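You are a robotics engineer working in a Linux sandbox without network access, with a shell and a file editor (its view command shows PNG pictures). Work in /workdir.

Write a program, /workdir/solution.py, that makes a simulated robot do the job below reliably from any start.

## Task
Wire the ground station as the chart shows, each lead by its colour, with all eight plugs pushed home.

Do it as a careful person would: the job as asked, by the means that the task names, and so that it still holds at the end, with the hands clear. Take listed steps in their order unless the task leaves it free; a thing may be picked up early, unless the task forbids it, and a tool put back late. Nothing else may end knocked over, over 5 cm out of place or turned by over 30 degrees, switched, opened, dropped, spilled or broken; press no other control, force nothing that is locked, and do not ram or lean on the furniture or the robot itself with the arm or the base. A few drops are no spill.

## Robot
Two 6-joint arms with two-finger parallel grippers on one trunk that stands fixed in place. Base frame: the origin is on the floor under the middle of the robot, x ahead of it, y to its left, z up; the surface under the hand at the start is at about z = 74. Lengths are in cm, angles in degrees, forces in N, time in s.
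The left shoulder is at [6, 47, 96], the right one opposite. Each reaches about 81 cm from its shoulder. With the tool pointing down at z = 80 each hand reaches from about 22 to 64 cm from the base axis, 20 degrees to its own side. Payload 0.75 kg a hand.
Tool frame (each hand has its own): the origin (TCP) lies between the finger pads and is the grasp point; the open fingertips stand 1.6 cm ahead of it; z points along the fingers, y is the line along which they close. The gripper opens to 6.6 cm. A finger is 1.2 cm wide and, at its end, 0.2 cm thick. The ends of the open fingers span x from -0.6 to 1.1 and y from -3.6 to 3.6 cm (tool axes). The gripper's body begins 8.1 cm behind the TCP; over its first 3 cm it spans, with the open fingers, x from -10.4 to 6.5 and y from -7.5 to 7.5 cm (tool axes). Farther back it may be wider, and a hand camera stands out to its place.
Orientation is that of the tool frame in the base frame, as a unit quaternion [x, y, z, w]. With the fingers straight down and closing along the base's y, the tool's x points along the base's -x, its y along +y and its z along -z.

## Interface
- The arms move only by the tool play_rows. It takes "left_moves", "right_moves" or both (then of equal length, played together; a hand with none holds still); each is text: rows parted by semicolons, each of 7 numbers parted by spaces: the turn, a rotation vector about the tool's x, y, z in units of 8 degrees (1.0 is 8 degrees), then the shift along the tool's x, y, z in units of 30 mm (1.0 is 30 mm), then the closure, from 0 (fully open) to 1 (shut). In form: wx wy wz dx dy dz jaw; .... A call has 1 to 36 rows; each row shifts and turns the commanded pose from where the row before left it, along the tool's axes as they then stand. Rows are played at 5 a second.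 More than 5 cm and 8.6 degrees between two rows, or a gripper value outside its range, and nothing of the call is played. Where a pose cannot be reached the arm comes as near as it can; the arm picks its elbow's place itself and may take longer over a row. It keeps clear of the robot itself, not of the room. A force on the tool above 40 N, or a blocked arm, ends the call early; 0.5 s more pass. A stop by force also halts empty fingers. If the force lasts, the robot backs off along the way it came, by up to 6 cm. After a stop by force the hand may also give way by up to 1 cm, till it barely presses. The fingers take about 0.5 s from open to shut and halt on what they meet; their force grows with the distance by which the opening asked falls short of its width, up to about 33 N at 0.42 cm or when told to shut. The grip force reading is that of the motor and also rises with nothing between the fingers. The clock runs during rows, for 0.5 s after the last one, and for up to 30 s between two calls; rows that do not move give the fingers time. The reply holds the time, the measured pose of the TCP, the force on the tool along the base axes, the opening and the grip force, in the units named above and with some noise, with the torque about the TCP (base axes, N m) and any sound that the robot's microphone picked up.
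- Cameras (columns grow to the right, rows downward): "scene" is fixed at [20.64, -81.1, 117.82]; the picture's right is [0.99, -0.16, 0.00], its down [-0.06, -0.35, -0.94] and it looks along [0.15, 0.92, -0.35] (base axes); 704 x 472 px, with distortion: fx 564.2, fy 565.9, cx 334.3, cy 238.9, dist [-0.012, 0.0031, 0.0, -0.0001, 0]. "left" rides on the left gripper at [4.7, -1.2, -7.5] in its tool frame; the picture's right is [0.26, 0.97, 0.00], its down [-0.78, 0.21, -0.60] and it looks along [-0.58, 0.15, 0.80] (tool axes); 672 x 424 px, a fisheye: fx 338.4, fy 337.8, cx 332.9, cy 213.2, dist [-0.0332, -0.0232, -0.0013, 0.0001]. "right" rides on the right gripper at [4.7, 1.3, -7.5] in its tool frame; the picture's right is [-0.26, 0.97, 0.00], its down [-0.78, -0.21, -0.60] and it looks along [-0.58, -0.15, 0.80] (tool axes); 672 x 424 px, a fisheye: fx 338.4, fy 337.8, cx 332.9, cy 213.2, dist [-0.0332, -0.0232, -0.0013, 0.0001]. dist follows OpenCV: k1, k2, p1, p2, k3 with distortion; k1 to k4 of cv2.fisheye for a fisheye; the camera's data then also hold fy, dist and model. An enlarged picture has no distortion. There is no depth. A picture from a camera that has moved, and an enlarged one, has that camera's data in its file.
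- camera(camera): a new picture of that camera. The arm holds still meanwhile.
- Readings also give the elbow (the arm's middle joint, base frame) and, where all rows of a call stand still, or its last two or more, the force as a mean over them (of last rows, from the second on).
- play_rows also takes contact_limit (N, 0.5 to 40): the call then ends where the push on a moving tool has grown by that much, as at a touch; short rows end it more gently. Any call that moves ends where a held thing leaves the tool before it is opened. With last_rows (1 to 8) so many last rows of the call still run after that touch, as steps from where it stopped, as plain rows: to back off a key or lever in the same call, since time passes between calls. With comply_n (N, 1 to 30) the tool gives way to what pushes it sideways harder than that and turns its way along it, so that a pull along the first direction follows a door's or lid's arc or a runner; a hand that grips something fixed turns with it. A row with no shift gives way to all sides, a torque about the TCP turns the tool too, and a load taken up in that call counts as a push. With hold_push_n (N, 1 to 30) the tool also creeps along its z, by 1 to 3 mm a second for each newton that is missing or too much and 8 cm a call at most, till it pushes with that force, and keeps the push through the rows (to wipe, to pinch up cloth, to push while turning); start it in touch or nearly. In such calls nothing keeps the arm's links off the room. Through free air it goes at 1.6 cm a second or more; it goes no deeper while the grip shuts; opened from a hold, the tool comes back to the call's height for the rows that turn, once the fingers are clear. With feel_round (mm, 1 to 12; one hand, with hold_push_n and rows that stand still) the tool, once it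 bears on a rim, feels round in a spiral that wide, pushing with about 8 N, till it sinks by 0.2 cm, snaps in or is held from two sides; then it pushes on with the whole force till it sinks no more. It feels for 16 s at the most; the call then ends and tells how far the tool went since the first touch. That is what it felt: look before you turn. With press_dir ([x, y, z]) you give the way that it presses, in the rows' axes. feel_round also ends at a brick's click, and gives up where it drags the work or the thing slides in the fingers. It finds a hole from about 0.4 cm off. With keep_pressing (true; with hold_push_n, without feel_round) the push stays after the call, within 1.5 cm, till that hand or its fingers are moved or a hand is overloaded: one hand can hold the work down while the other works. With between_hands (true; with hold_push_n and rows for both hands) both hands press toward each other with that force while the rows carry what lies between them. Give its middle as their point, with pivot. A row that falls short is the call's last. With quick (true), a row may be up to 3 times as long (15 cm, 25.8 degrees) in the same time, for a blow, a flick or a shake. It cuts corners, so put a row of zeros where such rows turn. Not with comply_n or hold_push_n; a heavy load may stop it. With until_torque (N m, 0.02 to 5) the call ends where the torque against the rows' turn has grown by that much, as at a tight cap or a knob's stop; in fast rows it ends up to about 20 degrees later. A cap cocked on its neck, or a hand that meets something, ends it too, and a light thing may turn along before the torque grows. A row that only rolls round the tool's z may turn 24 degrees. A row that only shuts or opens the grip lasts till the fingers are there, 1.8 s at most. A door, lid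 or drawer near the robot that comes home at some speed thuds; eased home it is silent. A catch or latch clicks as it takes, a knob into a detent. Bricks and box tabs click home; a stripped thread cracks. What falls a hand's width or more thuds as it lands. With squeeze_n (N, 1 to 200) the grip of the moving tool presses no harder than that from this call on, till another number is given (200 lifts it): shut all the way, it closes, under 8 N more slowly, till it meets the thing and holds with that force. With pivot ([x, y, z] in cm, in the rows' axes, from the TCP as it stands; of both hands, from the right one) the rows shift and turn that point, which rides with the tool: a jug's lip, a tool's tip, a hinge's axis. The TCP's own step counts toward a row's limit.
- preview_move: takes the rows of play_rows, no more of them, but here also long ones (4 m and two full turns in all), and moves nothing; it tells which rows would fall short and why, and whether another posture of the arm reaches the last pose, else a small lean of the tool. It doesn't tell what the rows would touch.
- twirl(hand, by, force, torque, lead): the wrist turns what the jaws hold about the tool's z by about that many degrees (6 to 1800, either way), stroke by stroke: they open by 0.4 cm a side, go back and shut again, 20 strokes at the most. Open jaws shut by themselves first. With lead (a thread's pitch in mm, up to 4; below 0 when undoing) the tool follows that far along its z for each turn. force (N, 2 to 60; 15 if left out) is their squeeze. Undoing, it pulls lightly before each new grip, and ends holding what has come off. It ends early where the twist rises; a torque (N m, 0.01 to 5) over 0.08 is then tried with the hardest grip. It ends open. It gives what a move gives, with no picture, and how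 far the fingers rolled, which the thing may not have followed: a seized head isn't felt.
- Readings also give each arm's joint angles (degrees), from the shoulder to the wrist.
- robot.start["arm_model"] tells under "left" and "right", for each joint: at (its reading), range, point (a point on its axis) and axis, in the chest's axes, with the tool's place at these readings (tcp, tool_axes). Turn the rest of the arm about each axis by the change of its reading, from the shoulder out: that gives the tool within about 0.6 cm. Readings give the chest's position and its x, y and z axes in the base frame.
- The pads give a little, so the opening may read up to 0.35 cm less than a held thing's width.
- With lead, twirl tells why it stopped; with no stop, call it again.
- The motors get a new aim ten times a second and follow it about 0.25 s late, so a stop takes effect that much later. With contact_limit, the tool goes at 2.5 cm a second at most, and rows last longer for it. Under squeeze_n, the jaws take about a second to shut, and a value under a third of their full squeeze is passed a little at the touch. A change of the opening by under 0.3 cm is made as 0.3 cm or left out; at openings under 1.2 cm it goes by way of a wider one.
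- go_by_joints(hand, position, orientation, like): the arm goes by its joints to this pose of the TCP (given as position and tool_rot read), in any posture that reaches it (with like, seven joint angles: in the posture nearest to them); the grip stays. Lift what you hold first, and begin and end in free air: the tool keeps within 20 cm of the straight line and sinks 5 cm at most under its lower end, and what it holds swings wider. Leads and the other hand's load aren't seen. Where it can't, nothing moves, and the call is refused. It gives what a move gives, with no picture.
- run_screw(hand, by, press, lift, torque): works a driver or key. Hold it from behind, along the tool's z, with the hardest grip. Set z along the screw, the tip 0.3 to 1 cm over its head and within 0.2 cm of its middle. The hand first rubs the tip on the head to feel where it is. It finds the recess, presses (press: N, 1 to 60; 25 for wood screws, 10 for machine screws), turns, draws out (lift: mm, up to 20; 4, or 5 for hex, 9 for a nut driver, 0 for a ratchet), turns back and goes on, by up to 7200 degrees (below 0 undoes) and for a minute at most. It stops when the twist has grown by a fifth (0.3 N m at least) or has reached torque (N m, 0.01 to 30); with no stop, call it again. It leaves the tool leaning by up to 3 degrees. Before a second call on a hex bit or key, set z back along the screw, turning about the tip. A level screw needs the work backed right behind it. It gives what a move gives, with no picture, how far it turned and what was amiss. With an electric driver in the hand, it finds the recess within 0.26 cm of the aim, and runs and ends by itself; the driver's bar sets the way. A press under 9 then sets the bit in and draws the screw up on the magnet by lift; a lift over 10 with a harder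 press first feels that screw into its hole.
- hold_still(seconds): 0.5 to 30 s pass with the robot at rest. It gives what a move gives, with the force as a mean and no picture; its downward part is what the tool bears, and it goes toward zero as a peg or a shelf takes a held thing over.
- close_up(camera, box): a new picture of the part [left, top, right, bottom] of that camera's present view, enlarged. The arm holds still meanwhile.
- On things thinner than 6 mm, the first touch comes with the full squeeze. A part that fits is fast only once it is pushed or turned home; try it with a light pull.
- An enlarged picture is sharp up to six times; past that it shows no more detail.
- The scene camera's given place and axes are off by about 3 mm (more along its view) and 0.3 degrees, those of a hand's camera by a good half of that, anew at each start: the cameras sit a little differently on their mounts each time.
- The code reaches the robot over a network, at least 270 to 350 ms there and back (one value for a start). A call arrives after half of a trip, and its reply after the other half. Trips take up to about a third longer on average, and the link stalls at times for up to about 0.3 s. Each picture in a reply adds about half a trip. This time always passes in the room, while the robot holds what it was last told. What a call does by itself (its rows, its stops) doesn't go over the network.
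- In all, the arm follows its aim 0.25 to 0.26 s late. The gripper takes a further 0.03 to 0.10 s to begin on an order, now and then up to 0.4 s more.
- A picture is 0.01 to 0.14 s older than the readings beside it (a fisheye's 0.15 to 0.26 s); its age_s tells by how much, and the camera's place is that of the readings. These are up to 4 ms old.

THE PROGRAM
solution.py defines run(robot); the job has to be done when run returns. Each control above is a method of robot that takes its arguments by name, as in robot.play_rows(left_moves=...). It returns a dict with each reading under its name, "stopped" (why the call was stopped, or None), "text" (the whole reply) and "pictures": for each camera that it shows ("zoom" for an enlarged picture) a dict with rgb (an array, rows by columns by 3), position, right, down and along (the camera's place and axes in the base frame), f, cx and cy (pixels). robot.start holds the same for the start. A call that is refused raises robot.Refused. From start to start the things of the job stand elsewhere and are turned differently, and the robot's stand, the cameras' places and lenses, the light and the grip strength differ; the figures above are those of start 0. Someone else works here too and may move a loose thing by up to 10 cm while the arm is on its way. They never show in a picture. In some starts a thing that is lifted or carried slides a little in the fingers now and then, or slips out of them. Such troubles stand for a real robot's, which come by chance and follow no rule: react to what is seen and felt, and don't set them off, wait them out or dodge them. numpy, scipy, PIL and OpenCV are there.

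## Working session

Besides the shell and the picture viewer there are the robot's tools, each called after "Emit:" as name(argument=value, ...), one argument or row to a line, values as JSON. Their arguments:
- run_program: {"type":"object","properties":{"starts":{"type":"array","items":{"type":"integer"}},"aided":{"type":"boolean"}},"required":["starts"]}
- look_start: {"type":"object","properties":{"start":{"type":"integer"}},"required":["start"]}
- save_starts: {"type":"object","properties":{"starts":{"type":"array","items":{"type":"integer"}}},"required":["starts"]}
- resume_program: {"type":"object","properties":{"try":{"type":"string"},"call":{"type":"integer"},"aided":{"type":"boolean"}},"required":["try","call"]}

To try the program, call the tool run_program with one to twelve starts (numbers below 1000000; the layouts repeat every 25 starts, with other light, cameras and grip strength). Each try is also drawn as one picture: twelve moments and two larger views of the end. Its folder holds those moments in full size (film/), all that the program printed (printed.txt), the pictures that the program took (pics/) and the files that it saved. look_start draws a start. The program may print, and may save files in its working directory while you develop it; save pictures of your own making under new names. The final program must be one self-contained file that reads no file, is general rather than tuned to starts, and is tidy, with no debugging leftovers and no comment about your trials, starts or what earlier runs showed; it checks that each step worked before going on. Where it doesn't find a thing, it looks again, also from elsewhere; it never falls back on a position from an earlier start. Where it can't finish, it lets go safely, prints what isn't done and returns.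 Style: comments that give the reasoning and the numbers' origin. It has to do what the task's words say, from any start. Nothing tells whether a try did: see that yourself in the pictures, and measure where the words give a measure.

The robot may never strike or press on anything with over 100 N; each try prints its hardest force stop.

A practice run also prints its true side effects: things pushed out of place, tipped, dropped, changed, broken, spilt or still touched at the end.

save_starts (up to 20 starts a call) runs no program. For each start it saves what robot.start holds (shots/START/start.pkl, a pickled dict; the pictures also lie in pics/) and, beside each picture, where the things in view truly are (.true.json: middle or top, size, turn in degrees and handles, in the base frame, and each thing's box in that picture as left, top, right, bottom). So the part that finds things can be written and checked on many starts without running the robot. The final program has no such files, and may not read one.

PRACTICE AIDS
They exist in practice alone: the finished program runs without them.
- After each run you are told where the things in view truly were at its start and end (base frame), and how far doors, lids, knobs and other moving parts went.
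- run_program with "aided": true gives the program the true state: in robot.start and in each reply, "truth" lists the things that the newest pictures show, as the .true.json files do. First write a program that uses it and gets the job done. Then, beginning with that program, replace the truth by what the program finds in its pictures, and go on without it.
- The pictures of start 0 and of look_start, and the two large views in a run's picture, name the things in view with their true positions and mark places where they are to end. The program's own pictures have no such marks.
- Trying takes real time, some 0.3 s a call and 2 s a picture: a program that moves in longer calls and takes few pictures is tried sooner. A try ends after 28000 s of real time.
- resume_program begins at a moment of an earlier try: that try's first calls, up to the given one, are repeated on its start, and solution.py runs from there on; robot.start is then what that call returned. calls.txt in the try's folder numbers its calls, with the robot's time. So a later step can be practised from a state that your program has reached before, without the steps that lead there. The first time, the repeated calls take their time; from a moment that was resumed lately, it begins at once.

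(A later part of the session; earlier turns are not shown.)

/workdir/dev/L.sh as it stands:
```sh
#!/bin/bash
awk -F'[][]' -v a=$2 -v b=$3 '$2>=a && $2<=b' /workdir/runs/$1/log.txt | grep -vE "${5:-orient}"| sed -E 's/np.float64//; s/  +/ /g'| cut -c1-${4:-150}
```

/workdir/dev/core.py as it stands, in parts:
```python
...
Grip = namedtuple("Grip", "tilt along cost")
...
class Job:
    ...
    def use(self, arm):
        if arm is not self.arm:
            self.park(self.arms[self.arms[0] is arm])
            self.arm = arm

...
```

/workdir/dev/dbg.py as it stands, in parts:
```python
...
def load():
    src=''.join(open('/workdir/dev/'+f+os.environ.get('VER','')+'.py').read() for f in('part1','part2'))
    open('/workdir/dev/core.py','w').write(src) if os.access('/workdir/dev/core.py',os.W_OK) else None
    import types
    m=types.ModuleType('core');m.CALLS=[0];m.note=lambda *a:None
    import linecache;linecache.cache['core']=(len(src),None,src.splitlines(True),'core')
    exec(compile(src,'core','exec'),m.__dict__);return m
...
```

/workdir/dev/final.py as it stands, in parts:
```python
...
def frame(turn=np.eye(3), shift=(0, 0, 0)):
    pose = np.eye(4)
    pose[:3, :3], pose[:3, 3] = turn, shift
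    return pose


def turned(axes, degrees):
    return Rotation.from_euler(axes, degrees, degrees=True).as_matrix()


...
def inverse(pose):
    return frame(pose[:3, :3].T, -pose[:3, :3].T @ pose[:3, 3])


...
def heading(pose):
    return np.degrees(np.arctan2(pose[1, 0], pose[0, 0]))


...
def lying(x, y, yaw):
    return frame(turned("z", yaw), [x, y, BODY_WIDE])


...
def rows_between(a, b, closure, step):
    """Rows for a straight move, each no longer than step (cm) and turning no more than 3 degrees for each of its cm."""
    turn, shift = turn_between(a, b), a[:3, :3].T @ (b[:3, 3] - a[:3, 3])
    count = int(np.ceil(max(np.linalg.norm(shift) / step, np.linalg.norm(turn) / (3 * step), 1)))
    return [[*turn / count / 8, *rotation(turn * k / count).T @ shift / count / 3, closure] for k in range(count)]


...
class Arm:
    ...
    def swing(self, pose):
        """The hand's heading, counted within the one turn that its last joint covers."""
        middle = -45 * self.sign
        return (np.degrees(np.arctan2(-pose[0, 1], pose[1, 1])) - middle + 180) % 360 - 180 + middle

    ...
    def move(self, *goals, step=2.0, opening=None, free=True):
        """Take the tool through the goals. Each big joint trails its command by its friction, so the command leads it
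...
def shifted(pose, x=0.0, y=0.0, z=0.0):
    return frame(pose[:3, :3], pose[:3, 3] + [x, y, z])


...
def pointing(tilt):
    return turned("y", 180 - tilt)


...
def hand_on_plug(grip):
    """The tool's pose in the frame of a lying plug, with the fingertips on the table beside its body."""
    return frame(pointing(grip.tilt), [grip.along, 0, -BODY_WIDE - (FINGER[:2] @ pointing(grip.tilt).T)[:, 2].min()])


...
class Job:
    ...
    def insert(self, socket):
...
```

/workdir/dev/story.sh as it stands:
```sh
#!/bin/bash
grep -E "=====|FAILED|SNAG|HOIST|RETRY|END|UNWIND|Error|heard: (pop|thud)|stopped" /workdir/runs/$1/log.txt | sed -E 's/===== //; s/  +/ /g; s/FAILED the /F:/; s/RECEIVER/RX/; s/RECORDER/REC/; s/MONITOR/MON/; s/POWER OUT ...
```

```bash
cd /workdir; for s in 25 26 45 46; do echo "== $s"; dev/story.sh 020_start$s; done
```

```text
== 25
[3] black [-4.9 22.3] L25 P A;[42] red [-10.4 8.2] L25 P B;[71] STOP force;[80] red P B L25 POWER OUT B;[114] red [-7. 2.] L25 RX DC IN;[145] yellow [ -3.9 -12.8] R25 [-11. -3.];[160] yellow [-6.8 -6.4] R25 RX AV OUT;[193] black [-5. 29.6] L25 MON DC IN;[224] white [-12.5 -17.7] R25 MON AV IN;[258] white [-13. -23.7] R25 REC AV OUT;[290] yellow [-4.9 5.8] R25 REC AV IN;[292] F:moved;[292] yellow [-4.4 5.7] L-25 [-13. 25.5];[295] F:moved;[295] yellow [-4.8 5.7] R35 REC AV IN;[298] FAILED a seated plug leaves the fingers no room;[301] yellow RX AV OUT R25 [ -9. -16.5];[311] pop;[314] pop;[331] black MON DC IN L25 MONITOR DC IN;[337] F:socket is empty;[352] black P A L25 POWER OUT A;[362] pop;[395] yellow [ -8.3 -16.8] R15 REC AV IN;[427] yellow [-12.2 1.8] R25 RX AV OUT;[458] black [-18.1 -12.3] R25 MON DC IN;[464] F:fingers missed the plug;[467] black [-17.8 -12.2] R15 MON DC IN;[473] F:fingers missed the plug;[476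] black [-17.8 -12.2] R35 MON DC IN;[482] F:fingers missed the plug;[485] black [-17.8 -12.2] R25 MON DC IN;[491] F:fingers missed the plug;[494] black [-17.7 -12.3] R15 MON DC IN;[500] F:fingers missed the plug;[543] black P A L25 [-7. 22.5];[555] pop;[557] HOIST [-12. 12. 41.];[566] black [-13.2 -5.1] R25 MON DC IN;[569] F:moved;[569] black [-14.3 -3.6] L35 MON DC IN;[572] F:moved;[577] black [-13.1 -5.4] R15 MON DC IN;[582] SNAG RX AV OUT 0.18 1.77;[584] F:fingers missed the plug;[587] black [-13.8 -3.8] L35 MON DC IN;[592] SNAG RX AV OUT 1.31 0.56;[596] stopped in row 36 (Lhand): the held thing left the too;[596] FAILED stopped in row 36 (Lhand): the held thing left ;[601] black [-8.2 24.4] L25 P A;[635] black [-16.4 -2. ] R15 [-7. -4.5];[640] SNAG RX AV OUT 0.84 0.0;[640] FAILED a cord stays over the plug;[643] yellow RX AV OUT R25 [-21. -6.];[653] pop;[668] black [-20.4 -11.6] R35 MON DC IN;[674] F:fingers missed the plug;[677] black [-19.8 -10.9] R25 [-7. 0.];[683] F:fingers missed the plug;[686] black [-19.8 -10.9] R35 MON DC IN;[692] F:fingers missed the plug;[695] black [-19.7 -10.8] R35 [-7. 0.];[701] F:fingers missed the plug;[717] black P A L25 [-7. 25.5];[729] pop;[731] HOIST [-8. 14. 41.];[742] yellow [-22. -2.3] R25 RX AV OUT;[770] STOP force;[771] RETRY;[794] black [-7.3 26.9] L25 P A;[807] F:drag;[809] black [-7.4 23. ] L15 P A;[821] F:drag;[823] black [-6.8 27.5] L35 P A;[835] F:drag;[837] black [-14.1 9.3] L25 MON DC IN;[869] black [-7.1 20.9] L25 P A;[871] FAILED a seated plug leaves the fingers no room;[871] red P B L25 [-11. 25.5];[881] pop;[890] black [-7.2 20.8] L15 P A;[920] red [-11.3 24.1] L25 P B;[975] END 8;
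== 26
[9] red [-5.7 7.6] L25 [-17. 21.];[26] red [-9.1 2. ] L25 RX DC IN;[63] yellow [ -8.2 -10.1] R35 RX AV OUT;[76] F:socket is not where it should be;[84] white [ -7.8 -19.2] R15 MON AV IN;[116] white [ -4.1 -24.6] R25 REC AV OUT;[147] yellow [-14.6 -6.2] R25 REC AV IN;[180] yellow [-6.9 -3.5] R25 RX AV OUT;[210] black [-6.5 22.4] L15 P A;[243] black [-8.4 15.6] L25 MON DC IN;[274] red [-15.7 20.9] L25 P B;[276] F:moved;[278] red [-13.9 13. ] L15 P B;[282] SNAG P A 0.0 0.93;[287] pop;[290] F:drag;[310] black MON DC IN L25 MONITOR DC IN;[316] F:socket is empty;[333] black [-7.8 1.5] L35 MON DC IN;[338] SNAG RX AV OUT 0.07 1.08;[346] F:drag;[348] black [-6.9 -3.1] R25 MON DC IN;[379] red [-15.8 15.3] L35 P B;[382] F:moved;[382] red [-14.3 13.6] L25 P B;[386] SNAG P A 0.0 1.12;[391] pop;[394] F:drag;[413] black MON DC IN R25 MONITOR DC IN;[419] F:socket is empty;[437] black [-3.7 0.8] R35 MON DC IN;[439] FAILED a seated plug leaves the fingers no room;[439] yellow RX AV OUT R25 [-19. 0.];[449] pop;[458] black [-24.6 -4.2] R15 MON DC IN;[464] F:fingers missed the plug;[467] black [-24.7 -3.6] L15 MON DC IN;[474] F:fingers missed the plug;[477] black [-24.6 -3.8] R25 MON DC IN;[484] F:fingers missed the plug;[487] black [-24.5 -3.3] R15 MON DC IN;[493] F:fingers missed the plug;[496] black [-24.1 -1.8] L25 MON DC IN;[499] F:moved;[513] yellow [-18. 0.3] R25 RX AV OUT;[549] black [-2.2 20. ] L15 MON DC IN;[552] F:moved;[567] black P A L15 [-7. 24.];[577] pop;[579] HOIST [-12. 12. 41.];[590] red [-14.2 21.8] L15 P B;[622] black [-7.2 23.9] L25 P A;[655] black [-16.9 6.7] L25 MON DC IN;[667] F:plug sits badly in the fingers;[675] black [-22.4 -4.9] R35 MON DC IN;[682] F:fingers missed the plug;[685] black [-22.5 -4.2] R25 MON DC IN;[691] F:fingers missed the plug;[694] black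 [-22.3 -4. ] R15 MON DC IN;[700] F:fingers missed the plug;[703] black [-22.4 -4.4] L35 MON DC IN;[710] F:fingers missed the plug;[713] black [-22.4 -4.4] R25 [-7. -3.];[720] F:fingers missed the plug;[723] black [-22.4 -4.4] L25 [-17. 6.];[726] F:moved;[745] black [-23. -6.4] R35 MON DC IN;[747] F:moved;[786] black [-1.5 21.3] L15 [-9. 27.];[788] FAILED a seated plug leaves the fingers no room;[805] red P B L15 [-9. 27.];[816] pop;[825] black [-22.8 -6.1] R15 [-17. 4.5];[828] F:moved;[841] red [-8.8 27.3] L15 P B;[912] black P A L25 [-7. 24.];[922] pop;[924] HOIST [-8. 12. 41.];[935] black [-6.8 24.4] L15 P A;[968] black [-9.1 2. ] L35 MON DC IN;[972] SNAG RX AV OUT 0.82 1.40;[980] F:drag;[982] black [-12.2 4.3] L15 MON DC IN;[1043] END 8;
== 45
[7] black [-12.6 13.9] L25 [-15. 6.];[24] red [-8.1 8.3] L25 P B;[34] F:plug sits badly in the fingers;[42] black [-11.6 21. ] L25 [-21. 3.];[56] black [-17.9 0.6] L25 P A;[88] red [-9.2 1.5] L35 P B;[126] black [-11.8 5.3] L25 [-17. 4.5];[140] yellow [-7.5 -4.8] R0 [-17. -9.];[143] F:moved;[143] yellow [-7.7 -5.3] R25 [-19. -3.];[159] black [-14.8 3.1] R15 MON DC IN;[190] red [-6.4 26.8] L25 RX DC IN;[193] F:moved;[193] red [-7.8 24. ] L35 RX DC IN;[195] FAILED a seated plug leaves the fingers no room;[195] black P A L25 [-11. 3.];[206] pop;[215] red [-7.8 23.9] L15 RX DC IN;[217] F:moved;[217] red [-11. 22.] L25 RX DC IN;[247] black [-8.7 2.1] L25 P A;[255] pop;[259] F:socket is not where it should be;[278] black MON DC IN R15 MONITOR DC IN;[284] F:socket is empty;[289] yellow [ -6.9 -12.1] R25 RX AV OUT;[322] white [ -8.3 -17.6] R15 MON AV IN;[354] white [ -4. -23.] R15 REC AV OUT;[385] yellow [-18.8 5.8] R25 REC AV IN;[417] black [-7.2 11.2] L35 MON DC IN;[420] F:moved;[423] black [-7.7 9.6] R25 MON DC IN;[426] FAILED a seated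 plug leaves the fingers no room;[429] red RX DC IN L25 [-15. 10.5];[440] pop;[449] red [-14.5 7.8] L25 [-21. 4.5];[463] black [-10.2 8.2] R35 MON DC IN;[499] black [-19. 11.5] L15 P A;[521] RETRY;[544] red [-20.8 0.1] R15 RX DC IN;[547] F:moved;[549] red [-12. 6.] L25 RX DC IN;[552] F:moved;[552] red [-12.5 6.8] R25 RX DC IN;[566] F:drag;[568] red [-17.4 10.6] L35 RX DC IN;[573] SNAG P A 0.22 0.0;[582] F:drag;[582] UNWIND;[583] thud;[585] red [-25.2 11.3] L15 RX DC IN;[614] STOP force;[623] red RX DC IN L15 RECEIVER DC IN;[629] F:socket is empty;[661] red [-4.1 4.6] R35 RX DC IN;[665] SNAG RX AV OUT 0.03 1.97;[673] F:drag;[675] red [-9.3 7.8] L25 RX DC IN;[680] SNAG MON DC IN 0.28 0.95;[680] FAILED a cord stays over the plug;[683] black MON DC IN R35 [-17. 6.];[695] pop;[704] red [-15.1 11.5] L15 RX DC IN;[738] black [-16.4 4.2] R35 MON DC IN;[796] END 8;
== 46
[13] white [ -4.4 -20.9] R15 REC AV OUT;[47] yellow [-9.5 -6.6] R25 [-13. -1.5];[61] white [ -6.6 -13.9] R15 MON AV IN;[91] yellow [-12.8 -1.9] R25 REC AV IN;[129] red [-9.7 3. ] R25 RX DC IN;[151] RETRY;[174] yellow [-8.7 10.8] R35 RX AV OUT;[178] SNAG RX DC IN 0.0 1.45;[186] F:drag;[188] yellow [-7.8 4. ] R25 RX AV OUT;[218] black [-11.2 17.6] L35 MON DC IN;[231] F:socket is not where it should be;[239] black [-12.7 23.1] L25 P A;[272] black [-11.4 13.9] L25 [-19. 10.5];[286] black [-17.7 9.9] L25 [-17. 4.5];[298] thud;[300] red [-7.9 14.2] L0 [-15. 16.5];[313] thud;[314] black [-16.2 2.4] R15 MON DC IN;[346] red [-16.2 18.1] L25 P B;[349] F:moved;[351] red [-14.2 15.3] L15 P B;[355] SNAG P A 0.66 0.0;[357] thud | STOP force;[357] FAILED STOP force;[360] red [-14.1 15.2] L15 P B;[364] SNAG P A 0.57 0.0;[370] pop, pop;[373] F:drag;[379] black P A L25 POWER OUT A;[385] F:socket is empty;[401] black MON DC IN R15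 MONITOR DC IN;[407] F:socket is empty;[427] black [-8.3 3.1] R25 MON DC IN;[431] SNAG RX AV OUT 0.0 0.83;[439] F:drag;[441] black [-15.2 3.7] R35 MON DC IN;[473] black [-10.5 17.3] L15 P A;[508] red [-27. 20.4] L35 P B;[514] F:fingers missed the plug;[517] red [-26.6 19.5] L25 P B;[543] RETRY;[574] red P B L25 POWER OUT B;[580] F:socket is empty;[608] red [-3.5 16.3] L25 P B;[663] END 8;
```

```bash
cd /workdir; python dev/t_plan.py 0 1 20 21 2>&1 | tail; cat runs/020_start26/printed.txt | tail -30
```

```text
0 b23L>22 r9L>17 r2R>10 y-5R>5 [b30L>-17,4] [w-16R>-7,-6] y-12R>-17 w-23R>-22 w-6R>-9 b4R>-3 2.4
1 [b15L>-21,6] r8L>17 r1L>10 [y-11R>-11,2] w-20R>-9 w-26R>-22 y-4R>-17 y2L>5 b22L>22 b6R>-3 11.0
20 [b14L>-19,4] r8L>17 r1L>10 y-12R>5 w-18R>-9 w-24R>-22 y-5R>-17 b21L>22 b4R>-3 12.2
21 r7L>10 [y-7R>-11,4] w-15R>-9 w-21R>-22 y-0R>-17 y4L>5 b17L>-3(7) r13L!0.3>17 b24L>22 14.8
```

```bash
cd /workdir; cat > dev/t_follow.py <<'EOF'
"""how does the other end move when one end is carried?"""
import glob,re,sys,numpy as np,pickle
sys.path.insert(0,'/workdir/dev');import dbg
m=dbg.load();out=[]
for f in sorted(sum((glob.glob(f'/workdir/runs/{r}_start*/log.txt') for r in sys.argv[1:]),[])):
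    L=open(f).read().splitlines();loose=[];steps=[]
    for l in L:
        if '] loose' in l:
            loose=[(c,float(x),float(y),float(h),float(s)) for c,x,y,h,s in re.findall(r'(\w+)\((-?\d+),(-?\d+),(-?\d+):([\d.]+)\)',l)]
            if steps and not steps[-1]['closed']:steps[-1]['seen'].append(loose)
        if '=====' in l:
            if steps:steps[-1]['closed']=True;steps[-1]['after']=loose
            steps.append(dict(line=l,before=loose,closed=False,seen=[],bad=False))
        if 'FAILED' in l and steps:steps[-1]['bad']=True
    for s in steps:
        g=re.match(r'\[(\d+)\] ===== (\w+) \[\s*(\S+)\s+(\S+?)\s*\] (\w+) (-?\d+) (.*)',s['line'])
        if not g or s['bad'] or 'after' not in s:continue
        c,x,y,to=g[2],float(g[3]),float(g[4]),g[7]
        B=[p for p in s['before'] if p[0]==c];A=[p for p in s['after'] if p[0]==c]
        if len(B)!=2:continue
        B.sort(key=lambda p:np.hypot(p[1]-x,p[2]-y));me,o=B
        if to in m.SOCKETS:
            t=(-1.3,m.SOCKETS[to]);
            if len(A)!=1:continue
            o2=A[0];me2=None
        else:
            t=tuple(map(float,to.strip('[]').split()))
            if len(A)!=2:continue
            A.sort(key=lambda p:np.hypot(p[1]-t[0],p[2]-t[1]));me2,o2=A
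        out.append((f.split('/')[3],int(g[1]),c,me,o,t,to in m.SOCKETS,me2,o2))
pickle.dump(out,open('/tmp/follow.pkl','wb'))
for seat in(True,False):
    rows=[r for r in out if r[6]==seat]
    # mirror so that the other end lies at +y of the moved one
    T=[]
    for run,n,c,me,o,t,_,me2,o2 in rows:
        s=np.sign(o[2]-me[2]) or 1
        T.append((s*(t[1]-me[2]),t[0]-me[1],s*(o[2]-me[2]),o2[1]-o[1],s*(o2[2]-o[2]),s*((o2[3]-o[3]+180)%360-180),s*(o2[2]-t[1]),*( (me2[1]-t[0],s*(me2[2]-t[1]),s*me2[3]) if me2 else ())))
    T.sort()
    print('seat' if seat else 'relay','dy,dx,gap > other dx,dy,dyaw | final gap')
    print('; '.join('%.0f,%.0f,%.0f>%.0f,%.0f,%.0f|%.0f'%t[:7]+('' if seat else ' me %.0f,%.0f,%.0f'%t[7:]) for t in T))
EOF
python dev/t_follow.py 018 020
```

```text
seat dy,dx,gap > other dx,dy,dyaw | final gap
-24,9,7>0,-3,63|28; -24,15,3>0,-1,69|26; -24,18,4>0,-1,69|27; -23,2,6>0,0,21|29; -21,5,5>1,0,-174|26; -19,4,6>0,0,18|25; -18,10,7>0,-1,42|24; -18,14,7>1,-2,75|23; -17,16,7>-1,-1,72|23; -17,10,5>1,-1,33|21; -15,12,2>0,1,6|18; -14,11,3>-1,-2,66|15; -12,10,7>1,1,18|20; -12,13,12>0,0,60|24; -12,10,2>0,0,18|14; -12,11,3>1,-0,9|15; -11,9,12>3,-8,-9|15; -11,14,3>0,0,30|14; -11,5,7>0,-1,30|17; -11,9,5>1,-0,33|16; -10,16,17>-1,-1,24|26; -10,4,7>0,-0,21|17; -10,6,7>0,-0,33|17; -10,7,6>0,-0,39|16; -10,11,6>0,-1,30|14; -9,6,6>0,-0,3|15; -9,6,6>0,-0,3|15; -9,7,6>0,-1,-138|14; -9,7,6>0,-1,36|14; -9,7,7>0,-0,21|16; -9,8,6>1,-0,36|15; -9,8,7>1,-1,18|15; -9,9,7>0,-1,48|15; -9,11,6>0,-0,21|15; -8,9,7>0,0,18|15; -8,3,6>0,-0,-9|14; -8,8,6>0,-0,45|14; -8,9,5>1,-0,-0|13; -7,14,14>3,-1,24|20; -7,6,10>3,-2,9|15; -7,13,7>0,-0,27|14; -6,9,6>0,0,15|12; -6,7,7>0,-0,-6|13; -6,4,2>0,1,9|9; -5,8,7>1,-0,9|12; -5,9,8>0,-1,30|12; -4,17,18>0,0,21|22; -4,4,7>0,-0,-0|11; -4,2,7>1,0,18|10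; -4,10,7>1,-1,24|10; -3,13,6>2,-1,36|8; -2,5,8>0,0,0|10; -2,6,8>0,0,0|10; -2,7,6>1,-1,21|7; -2,10,6>0,-0,3|8; -1,3,7>0,0,0|8; -1,11,7>1,1,15|9; -0,4,8>0,0,-3|8; 0,7,19>0,0,3|19; 0,4,18>0,-0,21|18; 0,5,7>0,-1,-0|6; 0,11,7>0,0,3|7; 0,6,15>-1,0,9|14; 1,11,6>0,-0,-3|5; 1,12,8>2,1,24|8; 1,13,7>2,1,18|7; 2,1,22>1,-1,42|19; 2,6,13>1,-0,-0|11; 2,6,18>1,-1,6|15; 2,6,20>1,-1,27|17; 2,6,22>0,-0,6|20; 2,7,7>1,1,-6|6; 2,7,26>0,-0,-0|24; 2,11,8>0,0,-3|6; 3,7,23>0,-0,39|20; 4,5,15>1,0,21|12; 4,5,19>0,-5,48|10; 4,10,14>1,1,12|11; 4,1,14>2,-2,6|8; 6,3,16>0,0,9|10; 6,5,11>1,0,3|6; 6,6,23>0,0,9|18; 6,9,11>0,0,6|4; 8,2,15>0,0,3|8; 8,8,19>0,0,30|12; 8,9,17>0,0,15|10; 11,6,4>4,6,-63|-1; 12,11,6>1,0,-45|-6; 13,4,7>0,1,-75|-5; 13,7,6>0,1,-36|-6; 13,11,6>0,1,-39|-6; 14,6,7>0,1,-33|-6; 15,4,6>0,1,-78|-8; 15,7,7>1,2,-48|-6; 15,12,6>1,0,-39|-9; 15,12,7>1,0,-60|-8; 15,8,23>4,2,-18|10; 16,5,7>0,2,-36|-7; 16,10,7>2,1,-99|-8; 17,6,10>-1,8,60|1; 17,7,7>0,0,-36|-10; 17,8,7>0,1,-45|-9; 21,17,5>1,0,-9|-16
relay dy,dx,gap > other dx,dy,dyaw | final gap
-16,-12,8>0,-1,15|24 me 1,0,-27; -16,-16,7>0,0,15|23 me -1,4,-123; -14,-16,7>0,-1,-147|20 me 2,-1,-24; -14,-14,6>0,0,3|20 me 1,0,-36; -13,-12,6>-1,-1,-135|18 me 0,-1,-51; -13,-11,6>0,-0,6|19 me 1,-0,-21; -13,-8,6>0,1,24|20 me -1,-3,-69; -12,-11,6>0,-1,36|18 me 1,-0,-48; -12,-16,7>0,0,-3|18 me 1,-2,-21; -10,-3,7>0,-0,9|18 me 0,0,-6; -10,-2,7>0,-1,30|16 me 0,-0,-18; -8,-8,7>0,-0,9|15 me 0,-0,-24; -8,-2,7>0,0,12|15 me 1,0,-12; -8,-10,7>0,-0,3|14 me 1,-0,-21; -6,-6,7>0,0,0|12 me 1,-2,-3; -2,-11,7>-1,-0,-6|9 me 0,-1,-12; 4,-7,7>-3,-1,0|2 me 0,-0,12; 5,-17,11>0,0,6|6 me 2,1,-3; 6,-3,7>0,0,0|2 me 0,-0,0; 7,-5,10>-2,0,-3|3 me 0,0,0; 10,-7,7>-2,0,-6|-3 me 2,1,39; 10,3,6>0,1,-63|-3 me 0,0,0; 12,-4,17>-2,-1,-15|4 me 0,0,-6; 14,-7,7>0,0,-6|-6 me 1,0,54; 16,2,6>0,1,-3|-10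 me 0,-0,33; 18,-9,15>0,-0,-24|-3 me 3,2,45; 21,-1,6>0,0,-6|-15 me 2,0,45; 26,-15,6>-1,2,-27|-18 me 1,0,54
```

```bash
cd /workdir; for a in "26 0 26" "26 205 278" "46 236 350" "45 0 130"; do set -- $a; echo "== $1"; dev/L.sh 020_start$1 $2 $3 230 'orient|plug \[|mouth|creep|push|down|width|TEXT|AGAIN|station' | awk '!(/loose/ && prev ~ /loose/) || 1 {if (/loose/){l=$0} else {if (l && /order/) print l; l=""; print}}' ; done
```

```text
== 26
[9] loose white(-4,-26,27:0.97) white(-8,-19,24:1.00) yellow(-8,-10,-15:0.92) yellow(-6,-4,-15:0.95) red(-9,2,-24:1.12) red(-6,8,-24:1.14) black(-8,14,-12:1.04) black(-6,21,-12:0.85)
[9] order 32.7 red 2 ('RECEIVER DC IN', (0.0)) [0 0 0 0 0 0 0 0] [0. 0. 0. 0. 0. 1. 0. 0.]
[9] relay 17.5
[9] ===== red [-5.7 7.6] left 25 [-17. 21.]
[26] loose white(-4,-25,24:1.09) white(-8,-19,24:1.20) yellow(-8,-10,-15:0.95) yellow(-7,-3,-18:0.69) red(-9,2,-30:0.97) black(-8,16,-12:1.12) red(-16,21,21:0.92) black(-7,22,-9:0.69)
[26] order 12.7 red 2 ('RECEIVER DC IN', (0.0)) [0 0 0 0 0 0 0 0] [0. 0. 0. 0. 0. 0. 0. 0.]
[26] ===== red [-9.1 2. ] left 25 RECEIVER DC IN
== 26
[210] gap RECEIVER AV OUT -0.02 0.99
[210] order 5.2 black 22 ('POWER OUT A', (0.5)) [0. 0. 0.] [0. 1. 0.]
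[210] relay 8.5
[210] ===== black [-6.5 22.4] left 15 POWER OUT A
[241] gap POWER OUT A -0.04 0.9
[243] loose black(-8,16,-12:0.91) red(-16,21,48:1.18)
[243] order 4.4 black 16 ('MONITOR DC IN', (3.5)) [0. 1.] [0. 0.]
[243] ===== black [-8.4 15.6] left 25 MONITOR DC IN
[274] gap MONITOR DC IN 0.01 0.81
[274] order 0.3 red 21 ('POWER OUT B', (0.0)) [0.] [0]
[274] ===== red [-15.7 20.9] left 25 POWER OUT B
[276] FAILED the plug is not where it was seen
[278] loose red(-14,13,57:0.99)
[278] order 20.8 red 13 ('POWER OUT B', (2.5)) [0.9] [0]
[278] ===== red [-13.9 13. ] left 15 POWER OUT B
== 46
[239] loose red(-8,14,108:1.11) black(-13,15,9:0.92) black(-13,23,27:0.93)
[239] order 37.5 black 23 ('POWER OUT A', (0.0)) [0.9 0. 0. ] [0.9 0. 0. ]
[239] ===== black [-12.7 23.1] left 25 POWER OUT A
[270] gap POWER OUT A 0.01 0.9
[272] loose black(-11,14,-15:0.82) red(-8,14,108:1.15)
[272] order 42.9 black 14 ('MONITOR DC IN', (15.2)) [0. 0.9] [0. 0.9]
[272] relay 35.8
[272] ===== black [-11.4 13.9] left 25 [-19. 10.5]
[286] loose black(-18,10,-45:0.90) red(-8,14,108:1.10)
[286] order 51.5 black 10 ('MONITOR DC IN', (15.2)) [0.4 1. ] [0. 1.]
[286] relay 47.6
[286] ===== black [-17.7 9.9] left 25 [-17. 4.5]
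[300] loose black(-16,2,-57:0.90) red(-8,14,108:1.11)
[300] order 48.5 red 14 None [0.8 1. ] [0.8 0. ]
[300] relay 44.5
[300] ===== red [-7.9 14.2] left 0 [-15. 16.5]
[314] loose black(-16,2,-57:1.08) red(-16,18,90:0.97)
[314] order 30.0 black 2 ('MONITOR DC IN', (0.8)) [0.8 0.8] [0. 0.6]
[314] ===== black [-16.2 2.4] right 15 MONITOR DC IN
[346] gap MONITOR DC IN -0.05 0.9
[346] order 12.3 red 18 ('POWER OUT B', (0.0)) [0.6] [0]
[346] ===== red [-16.2 18.1] left 25 POWER OUT B
[349] FAILED the plug is not where it was seen
== 45
[7] loose white(-4,-24,33:1.00) white(-8,-18,33:1.00) yellow(-7,-12,9:1.02) yellow(-8,-5,9:0.97) red(-9,1,-9:1.16) red(-8,8,-9:1.16) black(-13,14,-6:0.69) black(-12,21,-3:0.69)
[7] order 35.8 red 8 ('POWER OUT B', (0.0)) [0 0 0 0 0 0 0 0] [0. 0. 0. 0. 0. 0. 1. 0.]
[7] relay 14.6
[7] ===== black [-12.6 13.9] left 25 [-15. 6.]
[24] loose white(-4,-24,33:0.69) white(-8,-18,30:1.04) yellow(-7,-12,9:0.69) yellow(-8,-5,6:0.69) red(-10,1,-15:0.69) black(-14,6,-12:0.94) red(-8,8,-12:1.16) black(-12,21,9:0.90)
[24] order 16.2 red 8 ('POWER OUT B', (0.0)) [0 0 0 0 0 0 0 0] [0. 0. 0. 0. 0. 0. 0. 0.]
[24] ===== red [-8.1 8.3] left 25 POWER OUT B
[34] FAILED the plug sits badly in the fingers
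[42] loose white(-4,-24,33:0.69) white(-8,-18,30:0.69) yellow(-7,-12,6:0.69) yellow(-8,-5,6:0.90) red(-9,2,-36:0.95) black(-14,6,-36:1.11) black(-12,21,9:1.06) red(-7,26,24:0.95)
[42] order 31.4 red 2 ('POWER OUT B', (3.0)) [0 0 0 0 0 0 0 0] [0. 0. 0. 0. 0. 0. 0.3 0. ]
[42] relay 28.5
[42] ===== black [-11.6 21. ] left 25 [-21. 3.]
[56] loose white(-4,-24,33:0.69) white(-8,-18,30:0.69) yellow(-7,-12,6:0.69) yellow(-8,-5,6:0.69) black(-18,1,-45:0.95) red(-9,2,-36:0.69) black(-14,6,-12:0.93) red(-10,25,33:0.97)
[56] order 19.3 black 1 ('POWER OUT A', (0.0)) [0 0 0 0 0 0 0 0] [0. 0. 0. 0. 0. 0. 0. 1.]
[56] relay 20.7
[56] ===== black [-17.9 0.6] left 25 POWER OUT A
[86] gap POWER OUT A 0.0 0.81
[88] loose white(-4,-24,33:0.69) white(-8,-18,30:0.69) yellow(-7,-12,6:0.69) yellow(-8,-5,6:0.69) red(-9,2,-33:1.16) black(-13,6,-21:0.93) red(-10,25,33:0.69)
[88] order 25.0 red 2 ('POWER OUT B', (3.0)) [0. 0. 0. 0. 0. 0. 1.] [0. 0. 0. 0. 0. 0. 1.]
[88] ===== red [-9.2 1.5] left 35 POWER OUT B
[124] gap POWER OUT B -0.04 1.0
[126] loose white(-4,-24,33:0.69) white(-8,-18,30:0.69) yellow(-6,-12,-6:0.69) yellow(-8,-5,6:0.91) black(-12,5,-54:0.96) red(-6,27,15:0.99)
[126] order 46.5 black 5 ('MONITOR DC IN', (11.4)) [0. 0. 0. 0. 0. 0.4] [0. 0. 0. 1. 0. 0.4]
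[126] relay 28.7
[126] ===== black [-11.8 5.3] left 25 [-17. 4.5]
```

```bash
cd /workdir; cat > dev/t_lay.py <<'EOF'
import sys;sys.path.insert(0,'/workdir/dev')
import dbg,pickle,numpy as np,time,json
m=dbg.load();m.note=lambda *a:None;m.SHOW=lambda *a:None
class R:Refused=Exception
out={}
for n in range(25):
    r=R();r.start=pickle.load(open(f'/workdir/shots/{n}/start.pkl','rb'));job=m.Job(r);base=job.arms[0].base
    T=[t for t in json.load(open(f'/workdir/shots/{n}/pics/000_scene.true.json'))['things'] if 'plug' in t['name']]
    P=[(c,base@m.frame(m.turned('z',t['yaw']+90),t['centre'])) for t,c in zip(T,['red']*2+['black']*2+['yellow']*2+['white']*2)]
    print(n,np.round(m.inverse(base)[:2,3]),round(-m.heading(base)),' '.join(f'{c[0]}({p[0,3]:.0f},{p[1,3]:.0f},{m.heading(p):.0f})' for c,p in sorted(P,key=lambda p:-p[1][1,3])))
EOF
python dev/t_lay.py > /tmp/lay.txt & python dev/t_plan.py > /tmp/plan.txt; wait; cat /tmp/lay.txt /tmp/plan.txt
```

```text
0 [50. -6.] 0 b(-5,30,-0) b(-5,23,-0) r(-10,9,22) r(-8,2,22) y(-5,-5,14) y(-3,-12,14) w(-11,-16,-17) w(-13,-23,-17)
1 [46.  0.] 0 b(-7,22,-15) b(-9,15,-15) r(-6,8,-26) r(-10,1,-26) y(-7,-4,-14) y(-9,-11,-14) w(-8,-20,26) w(-5,-26,26)
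2 [51. -6.] 0 b(-6,23,-1) b(-6,17,-4) r(-8,9,-30) r(-11,3,-31) y(-12,-2,11) y(-10,-9,11) w(-8,-12,-2) w(-8,-19,-2)
3 [50. -5.] 0 b(-11,20,-33) b(-15,14,-33) r(-7,8,18) r(-5,2,18) y(-6,-4,6) y(-6,-11,6) w(-12,-16,-14) w(-14,-23,-14)
4 [50. -5.] 0 b(-5,26,21) b(-3,19,21) r(-8,9,-15) r(-10,2,-16) y(-9,-5,-30) y(-13,-11,-30) w(-6,-18,-27) w(-9,-25,-27)
5 [50. -6.] 0 b(-12,21,-12) b(-13,14,-12) r(-3,11,-7) y(-11,8,6) r(-4,4,-7) y(-10,1,6) w(-9,-14,-37) w(-14,-19,-37)
6 [55. -0.] 0 b(-13,21,-29) r(-5,20,10) b(-16,15,-30) r(-4,13,7) y(-12,8,-19) y(-15,1,-21) w(-13,-16,-20) w(-16,-23,-20)
7 [ 56. -16.] 0 b(-9,21,-28) b(-13,14,-29) r(-10,10,22) r(-8,5,29) y(-4,-4,-12) y(-7,-10,-12) w(-16,-15,28) w(-12,-21,28)
8 [46. -5.] 0 b(-7,26,30) b(-4,20,30) r(-8,10,23) r(-5,3,23) y(-8,-1,20) y(-6,-8,20) w(-8,-18,-3) w(-9,-26,-3)
9 [ 50. -15.] 0 b(-11,16,7) r(-10,12,4) b(-10,9,7) r(-9,5,4) y(-11,-5,14) y(-9,-12,10) w(-9,-20,1) w(-9,-26,-0)
10 [51. -6.] 0 b(-7,25,15) b(-5,18,14) r(-4,9,-28) r(-7,3,-30) y(-12,-3,16) y(-10,-10,16) w(-9,-16,19) w(-7,-23,19)
11 [50. -5.] 0 b(-2,24,-22) b(-5,17,-22) r(-9,12,-27) r(-12,6,-27) y(-8,-1,-23) y(-11,-8,-23) w(-2,-15,-40) w(-7,-20,-40)
12 [51. -6.] 0 b(-11,26,15) b(-9,19,15) r(-7,14,8) r(-6,7,8) y(-8,-3,27) y(-4,-10,26) w(-6,-19,17) w(-4,-26,17)
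13 [ 50. -10.] 0 b(-3,25,-37) b(-7,19,-37) r(-10,10,-14) r(-12,3,-14) y(-9,-3,15) y(-8,-10,14) w(-9,-19,30) w(-6,-25,29)
14 [ 51. -10.] 0 b(-12,23,21) b(-10,16,21) r(-11,10,11) r(-7,5,101) y(-5,-2,-6) y(-8,-8,-11) w(-10,-15,6) w(-9,-22,6)
15 [51. -5.] 0 b(-5,27,-22) b(-8,20,-22) r(-9,10,17) r(-7,3,17) y(-7,-6,-14) y(-8,-13,-14) w(-7,-20,15) w(-6,-27,15)
16 [51. -5.] 0 b(-8,22,33) b(-4,16,32) r(-11,9,-18) r(-12,2,-19) y(-13,-4,13) y(-11,-11,12) w(-12,-17,1) w(-12,-24,1)
17 [50. -5.] 0 b(-8,25,11) b(-7,18,11) r(-8,12,-9) r(-9,5,-9) y(-3,-2,0) y(-3,-9,-1) w(-4,-19,1) w(-4,-26,1)
18 [ 54. -15.] 0 b(-13,16,-14) b(-15,9,-14) r(-8,9,29) r(-4,3,29) y(-4,-2,-1) y(-5,-9,2) w(-3,-12,-3) w(-4,-20,-3)
19 [ 51. -11.] 0 b(-5,24,-26) b(-8,18,-26) r(-8,12,-0) r(-8,5,-0) y(-8,-4,-5) y(-9,-11,-5) w(-9,-17,24) w(-7,-23,24)
20 [50. -5.] 0 b(-11,21,-7) b(-12,14,-7) r(-8,8,-11) r(-9,1,-11) y(-7,-5,8) y(-6,-12,8) w(-8,-18,33) w(-4,-24,33)
21 [50. -5.] 0 b(-13,24,14) b(-11,17,14) r(-8,13,-3) r(-10,7,10) y(-7,-0,-26) y(-9,-7,-28) w(-6,-15,17) w(-4,-21,17)
22 [ 51. -16.] 0 b(-9,24,29) b(-6,18,29) r(-3,10,3) y(-14,5,5) r(-3,2,3) y(-11,1,13) w(-8,-17,31) w(-4,-23,31)
23 [50. -6.] 0 b(-9,28,-6) b(-9,21,-6) r(-4,13,-12) r(-6,6,-12) y(-10,-3,-19) y(-13,-10,-19) w(-8,-18,-21) w(-11,-24,-21)
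24 [51. -6.] 0 b(-13,22,14) b(-13,15,11) r(-8,9,-33) r(-12,3,-33) y(-5,-5,-24) y(-8,-12,-24) w(-10,-17,-36) w(-14,-23,-36)
0 b23L>22 r9L>17 r2R>10 y-5R>5 [b30L>-17,4] [w-16R>-7,-6] y-12R>-17 w-23R>-22 w-6R>-9 b4R>-3 2.3
1 [b15L>-21,6] r8L>17 r1L>10 [y-11R>-11,2] w-20R>-9 w-26R>-22 y-4R>-17 y2L>5 b22L>22 b6R>-3 10.3
2 [b17L>-19,4] r9L>17 r3L>10 w-19R>-22 y-9R>-17 w-12R>-9 y-2R>5 b23L>22 b4R>-3 5.6
3 b20L>22 [b14L>-19,3] r8L>17 r2R>10 y-11R>5 w-16R>-9 y-4R>-17 w-23R>-22 b3R>-3 7.5
4 [b19L>-19,6] r9L>17 r2L>10 y-11R>5 w-18R>-9 y-5R>-17 w-25R>-22 b26L>22 b6R>-3 11.4
5 w-14R>-9 w-19R>-22 y1R>-17 [y8R>-15,-3] b21L>22 b14L>-3(12) r11L>17 r4L>10 y-3R>5 3.7
6 w-16R>-9 w-23R>-22 y1R>-17 y8L>5 b15L>-3(11) r13L>10 r20L>17 b21L!0.1>22 0.5
7 [b14R>-11,-2] r10R>17(5) b21L>22 r5R>10 y-4R>5 b-2R>-3 [y-10R>-11,-6] w-15R>-9 y-6R>-17 w-21R>-22 8.2
8 [w-18R>-15,-21] y-1R>-17 b20L>-3(5) r10L>17 r3R>10 b26L>22 y-8R>5 w-21R>-9 w-26R>-22 6.0
9 [r5R>-19,21] y-5R>5 y-12R>-17 b9R>-3 r12R>10 b16L>22 r21L>17 w-20R>-9 w-26R>-22 5.8
10 [b18L>-17,4] r9L>17 r3L>10 y-10R>5 w-16R>-9 w-23R>-22 y-3R>-17 b25L>22 b4R>-3 9.1
11 [r6L>-11,18] y-8R>5 w-15R>-9(36) w-20R>-22 y-1R>-17 r12L>10 b17L>-3(10) r18L>17 b24L>22 10.5
12 r7L>10 y-10R>5 w-19R>-9 y-3R>-17 w-26R>-22 b19L>-3(10) r14L!0.1>17 b26L>22 0.5
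13 [b19L>-19,4] r10L>17 r3R>10 y-10R>5 w-19R>-9 w-25R>-22 y-3R>-17 b25L>22 b4R>-3 12.0
14 [b16L>-19,4] r10L>17 r5R>10(6) y-8R>5 w-15R>-9 w-22R>-22 y-2R>-17 b23L>22 b4R>-3 13.6
15 b20L>22 r10L>17 r3R>10(4) y-6R>5 b27L>-3(14) w-20R>-22 y-13R>-17 w-27R>-9 1.1
16 [b16L>-19,3] r9L>17 r2L>10 y-11R>5 w-17R>-9 y-4R>-17 w-24R>-22 b22L>22 b3R>-3 8.7
17 [b18L>-19,3] r12L>17 r5L>10 y-9R>5 w-19R>-9 w-26R>-22 y-2R>-17 b25L>22 b3R>-3 8.9
18 b16L>22 [b9R>-19,4] r9R>17(4) r3R>10(4) y-9R>5 w-12R>-9 w-20R>-22 y-2R>-17 b4R>-3 10.0
19 [r12L>-11,26] r5R>10 y-11R>5 w-17R>-9 y-4R>-17 w-23R>-22 [b18L>-17,8] b24L>22 b8R>-3 r26L>17 10.9
20 [b14L>-19,4] r8L>17 r1L>10 y-12R>5 w-18R>-9 w-24R>-22 y-5R>-17 b21L>22 b4R>-3 11.9
21 r7L>10 [y-7R>-11,4] w-15R>-9 w-21R>-22 y-0R>-17 y4L>5 b17L>-3(7) r13L!0.3>17 b24L>22 14.9
22 [r10R>-11,15] w-17R>-9 w-23R>-22 r2R>10 y1R>-17 y5R>5 b18R>-3 r15L>17 b24L>22 7.7
23 r13L>17 r6L>10 y-10R>5 w-18R>-9 y-3R>-17 w-24R>-22 b21L>22 [b28L>-19,3] b3R>-3 0.6
24 [b15L>-19,4] r9L>17 r3L>10 y-12R>5 w-17R>-9 w-23R>-22 y-5R!0.1>-17 b22L>22 b4R>-3 11.2
```

```bash
cd /workdir; cat > solution.py <<'EOF'
import sys; sys.path.insert(0,'/workdir/dev')
import dbg, pickle, numpy as np
def entry(m,spy):
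    robot=spy.r
    job=m.Job(spy);res=[]
    for arm in job.arms:
        job.use(arm)
        start=arm.base@m.frame(m.pointing(0),[32,10*arm.sign,90])
        arm.move(start)
        first=True
        for x in (20,23,26,29):
          for y in (-15,-5,5,15,25):
            for tilt in (25,0):
              for h in (-135,-90,-45,0,45,90,135,180):
                if (h*arm.sign>100 and h!=180):continue
                goal=arm.base@m.lying(x,y*arm.sign,h)@m.hand_on_plug(m.Grip(tilt,0,0));goal=m.shifted(goal,z=0);goal[2,3]=1.5
                sw=arm.swing(goal)-arm.swing(arm.read)
                mid=m.frame(m.turned('z',sw/2)@arm.read[:3,:3],(arm.read[:3,3]+goal[:3,3])/2)
                rows=m.rows_between(arm.read,mid,0,100)+m.rows_between(mid,goal,0,100)
                text=";".join(" ".join(f"{v:.5f}" for v in row) for row in rows)
                r=robot.preview_move(**{arm.side+'_moves':text})
                if first:print(r.keys(),r['text']);first=False
                res.append((arm.side,x,y*arm.sign,tilt,h,r['text']))
        break
    pickle.dump(res,open('prev.pkl','wb'))
def run(robot): dbg.run(robot,entry,keep=False)
EOF
```

```text
(no output)
```

Emit:
run_program(
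  starts=[1],
  aided=true,
)

```text
start 1: the program ran to its end; ended at 112 s after 282 calls; force stops 0; side effects: none; picture: runs/021_start1/film.png
truly, at the start (base frame, cm): power lead middle [27.8, 9.8, 74.3]; power plug middle [39.7, 8.0, 74.7], turned -116.0 degrees; power plug middle [36.5, 1.6, 74.7], turned -116.0 degrees; power lead middle [26.9, 21.7, 74.3]; power plug middle [38.9, 22.3, 74.7], turned -105.0 degrees; power plug middle [37.1, 15.4, 74.7], turned -105.0 degrees; video lead middle [27.1, -4.3, 74.3]; video plug middle [39.3, -3.6, 74.7], turned -104.0 degrees; video plug middle [37.5, -10.6, 74.7], turned -104.0 degrees; video lead middle [29.2, -27.5, 74.3]; video plug middle [38.1, -19.1, 74.7], turned -64.0 degrees; video plug middle [41.3, -25.5, 74.7], turned -64.0 degrees; propeller carton middle [37.0, 41.0, 74.9], turned -6.0 degrees; wiring chart middle [66.6, 13.6, 87.3], turned -90.0 degrees
truly, at the end (base frame, cm): power lead middle [27.8, 9.8, 74.3]; power plug middle [39.7, 8.0, 74.7], turned -116.0 degrees; power plug middle [36.5, 1.6, 74.7], turned -116.0 degrees; power lead middle [26.9, 21.7, 74.3]; power plug middle [38.9, 22.3, 74.7], turned -105.0 degrees; power plug middle [37.1, 15.4, 74.7], turned -105.0 degrees; video lead middle [27.1, -4.3, 74.3]; video plug middle [39.3, -3.6, 74.7], turned -104.0 degrees; video plug middle [37.5, -10.6, 74.7], turned -104.0 degrees; video lead middle [29.2, -27.5, 74.3]; video plug middle [38.1, -19.1, 74.7], turned -64.0 degrees; video plug middle [41.3, -25.5, 74.7], turned -64.0 degrees; propeller carton middle [37.0, 41.0, 74.9], turned -6.0 degrees; brown pizza-style box right front ear middle [27.6, 51.4, 74.1], turned to -0.0 degrees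 (shut 90.0, open 0.0); brown pizza-style box right side middle [36.8, 51.4, 74.1], turned to 0.0 degrees (shut 90.0, open 0.0); brown pizza-style box right back ear middle [45.9, 51.5, 74.1], turned to 0.0 degrees (shut 90.0, open 0.0)
truly, parts that move: brown pizza-style box right front ear turns from 90 (shut) to 0 (open) degrees: -0 at the start, -0 to -0 on the way, -0 at the end; brown pizza-style box right side turns from 90 (shut) to 0 (open) degrees: 0 at the start, 0 to 0 on the way, 0 at the end; brown pizza-style box right back ear turns from 90 (shut) to 0 (open) degrees: 0 at the start, 0 to 0 on the way, 0 at the end
dict_keys(['stopped', 'text', 'right hand would fall short', 'truth', 'pictures']) right hand would fall short: row 2 (row 2: the arm would meet the robot's body; short by 9.7 cm and 32.0 degrees; no clear posture reaches the last pose from here)
```

```bash
cd /workdir; python - <<'EOF'
import pickle,re,collections
R=pickle.load(open('runs/021_start1/prev.pkl','rb'))
print(collections.Counter(re.sub(r'[\d.]+','#',r[-1]) for r in R).most_common(12))
def code(t):
    if 'body' in t:return 'B%d'%float(re.findall(r'short by ([\d.]+)',t)[-1])
    if 'joint' in t:return 'J'+re.findall(r'joint (\d)',t)[-1]
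    if 'fall short: row' in t:return '?'
    return '.'
for tilt in(25,0):
  print('tilt',tilt,'headings -135,-90,-45,0,45,90,180')
  for x in(20,23,26,29):
    print(x,' | '.join(' '.join(code(r[-1]).ljust(2) for r in R if r[1]==x and r[2]==y and r[3]==tilt) for y in(15,5,-5,-15,-25)))
EOF
```

```text
[('every row is in reach', 113), ("right hand would fall short: row # (row #: the arm would meet the robot's body; short by # cm and # degrees; no clear posture reaches the last pose from here)", 61), ('right hand would fall short: row # (row #: joint # at its end (# is at the shoulder); short by # cm and # degrees; no clear posture reaches the last pose from here)', 27), ("right hand would fall short: row # (row #: the arm would meet the robot's body; short by # cm and # degrees; no clear posture reaches the last pose from here; it does with the tool turned by [#, #, #] degrees about the base axes)", 27), ("right hand would fall short: row # (row #: the arm would meet the robot's body; short by # cm and # degrees; no clear posture reaches the last pose from here; it does with the tool turned by [-#, #, #] degrees about the base axes)", 26), ('right hand would fall short: row # (row #: joint # at its end (# is at the shoulder); short by # cm and # degrees; no clear posture reaches the last pose from here; it does with the tool turned by [#, #, #] degrees about the base axes)', 10), ("right hand would fall short: row # (row #: the arm would meet the robot's body; short by # cm and # degrees; no clear posture reaches the last pose from here; it does with the tool turned by [#, #, -#] degrees about the base axes)", 6), ("right hand would fall short: row # (row #: the arm would meet the robot's body; short by # cm and # degrees; no clear posture reaches the last pose from here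; it does with the tool turned by [-#, #, -#] degrees about the base axes)", 3), ('right hand would fall short: row # (row #: joint # at its end (# is at the shoulder); short by # cm and # degrees; no clear posture reaches the last pose from here; it does with the tool turned by [#, #, -#] degrees about the base axes)', 2), ('right hand would fall short: row # (row #: joint # at its end (# is at the shoulder); short by # cm and # degrees; no clear posture reaches the last pose from here; it does with the tool turned by [#, -#, -#] degrees about the base axes)', 2), ("right hand would fall short: row # (row #: the arm can't take that pose from this posture; short by # cm and # degrees; another posture of the arm reaches the last pose)", 2), ("right hand would fall short: row # (row #: the arm can't take that pose from this posture; short by # cm and # degrees; no clear posture reaches the last pose from here; it does with the tool turned by [-#, #, #] degrees about the base axes)", 1)]
tilt 25 headings -135,-90,-45,0,45,90,180
20 B9 B8 B5 B8 B9 B8 J2 | B7 B6 B4 B6 B7 B6 .  | B6 B5 B3 B5 B6 B5 .  | B6 B5 B3 B5 B6 B5 .  | B7 B7 B4 B7 B7 B6 . 
23 J2 J2 B5 B5 B5 J2 J2 | B3 B4 B4 B4 B3 .  .  | B2 B3 B3 B3 B3 .  .  | B2 B3 B3 B3 B3 .  .  | B3 B4 B4 B4 B3 .  . 
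26 J2 J2 J2 B1 .  J2 J2 | J2 B1 B2 B1 .  .  .  | .  B0 B2 B0 .  .  .  | .  B0 B2 B0 .  .  .  | .  B1 B2 ?  .  .  . 
29 J2 J2 J2 .  .  J2 J2 | J2 J2 .  .  .  .  J2 | .  .  .  .  .  .  .  | .  .  .  ?  .  .  .  | .  .  .  ?  .  .  . 
tilt 0 headings -135,-90,-45,0,45,90,180
20 B9 B8 J2 B8 B9 B9 B9 | B7 B6 B1 B6 B7 B7 B7 | B6 B5 B1 B5 B6 B5 B5 | B6 B5 B1 B5 B6 B5 B5 | B7 B6 B2 B6 B7 B7 B7
23 J2 J2 J2 J2 J2 J2 J2 | B3 B2 B1 B2 B3 B3 .  | B2 B1 B1 B1 B2 B2 .  | B2 B1 B1 B1 B2 B2 .  | B3 B2 B1 B2 B3 B3 . 
26 J2 J2 J2 J2 J2 J2 J2 | .  .  .  .  .  .  .  | .  .  .  .  .  .  .  | .  .  .  .  .  .  .  | .  .  .  .  .  .  . 
29 J2 J2 J2 J2 J2 J2 J2 | .  .  .  .  .  .  .  | .  .  .  .  .  .  .  | .  .  .  .  .  .  .  | .  .  .  .  .  .  . 
```

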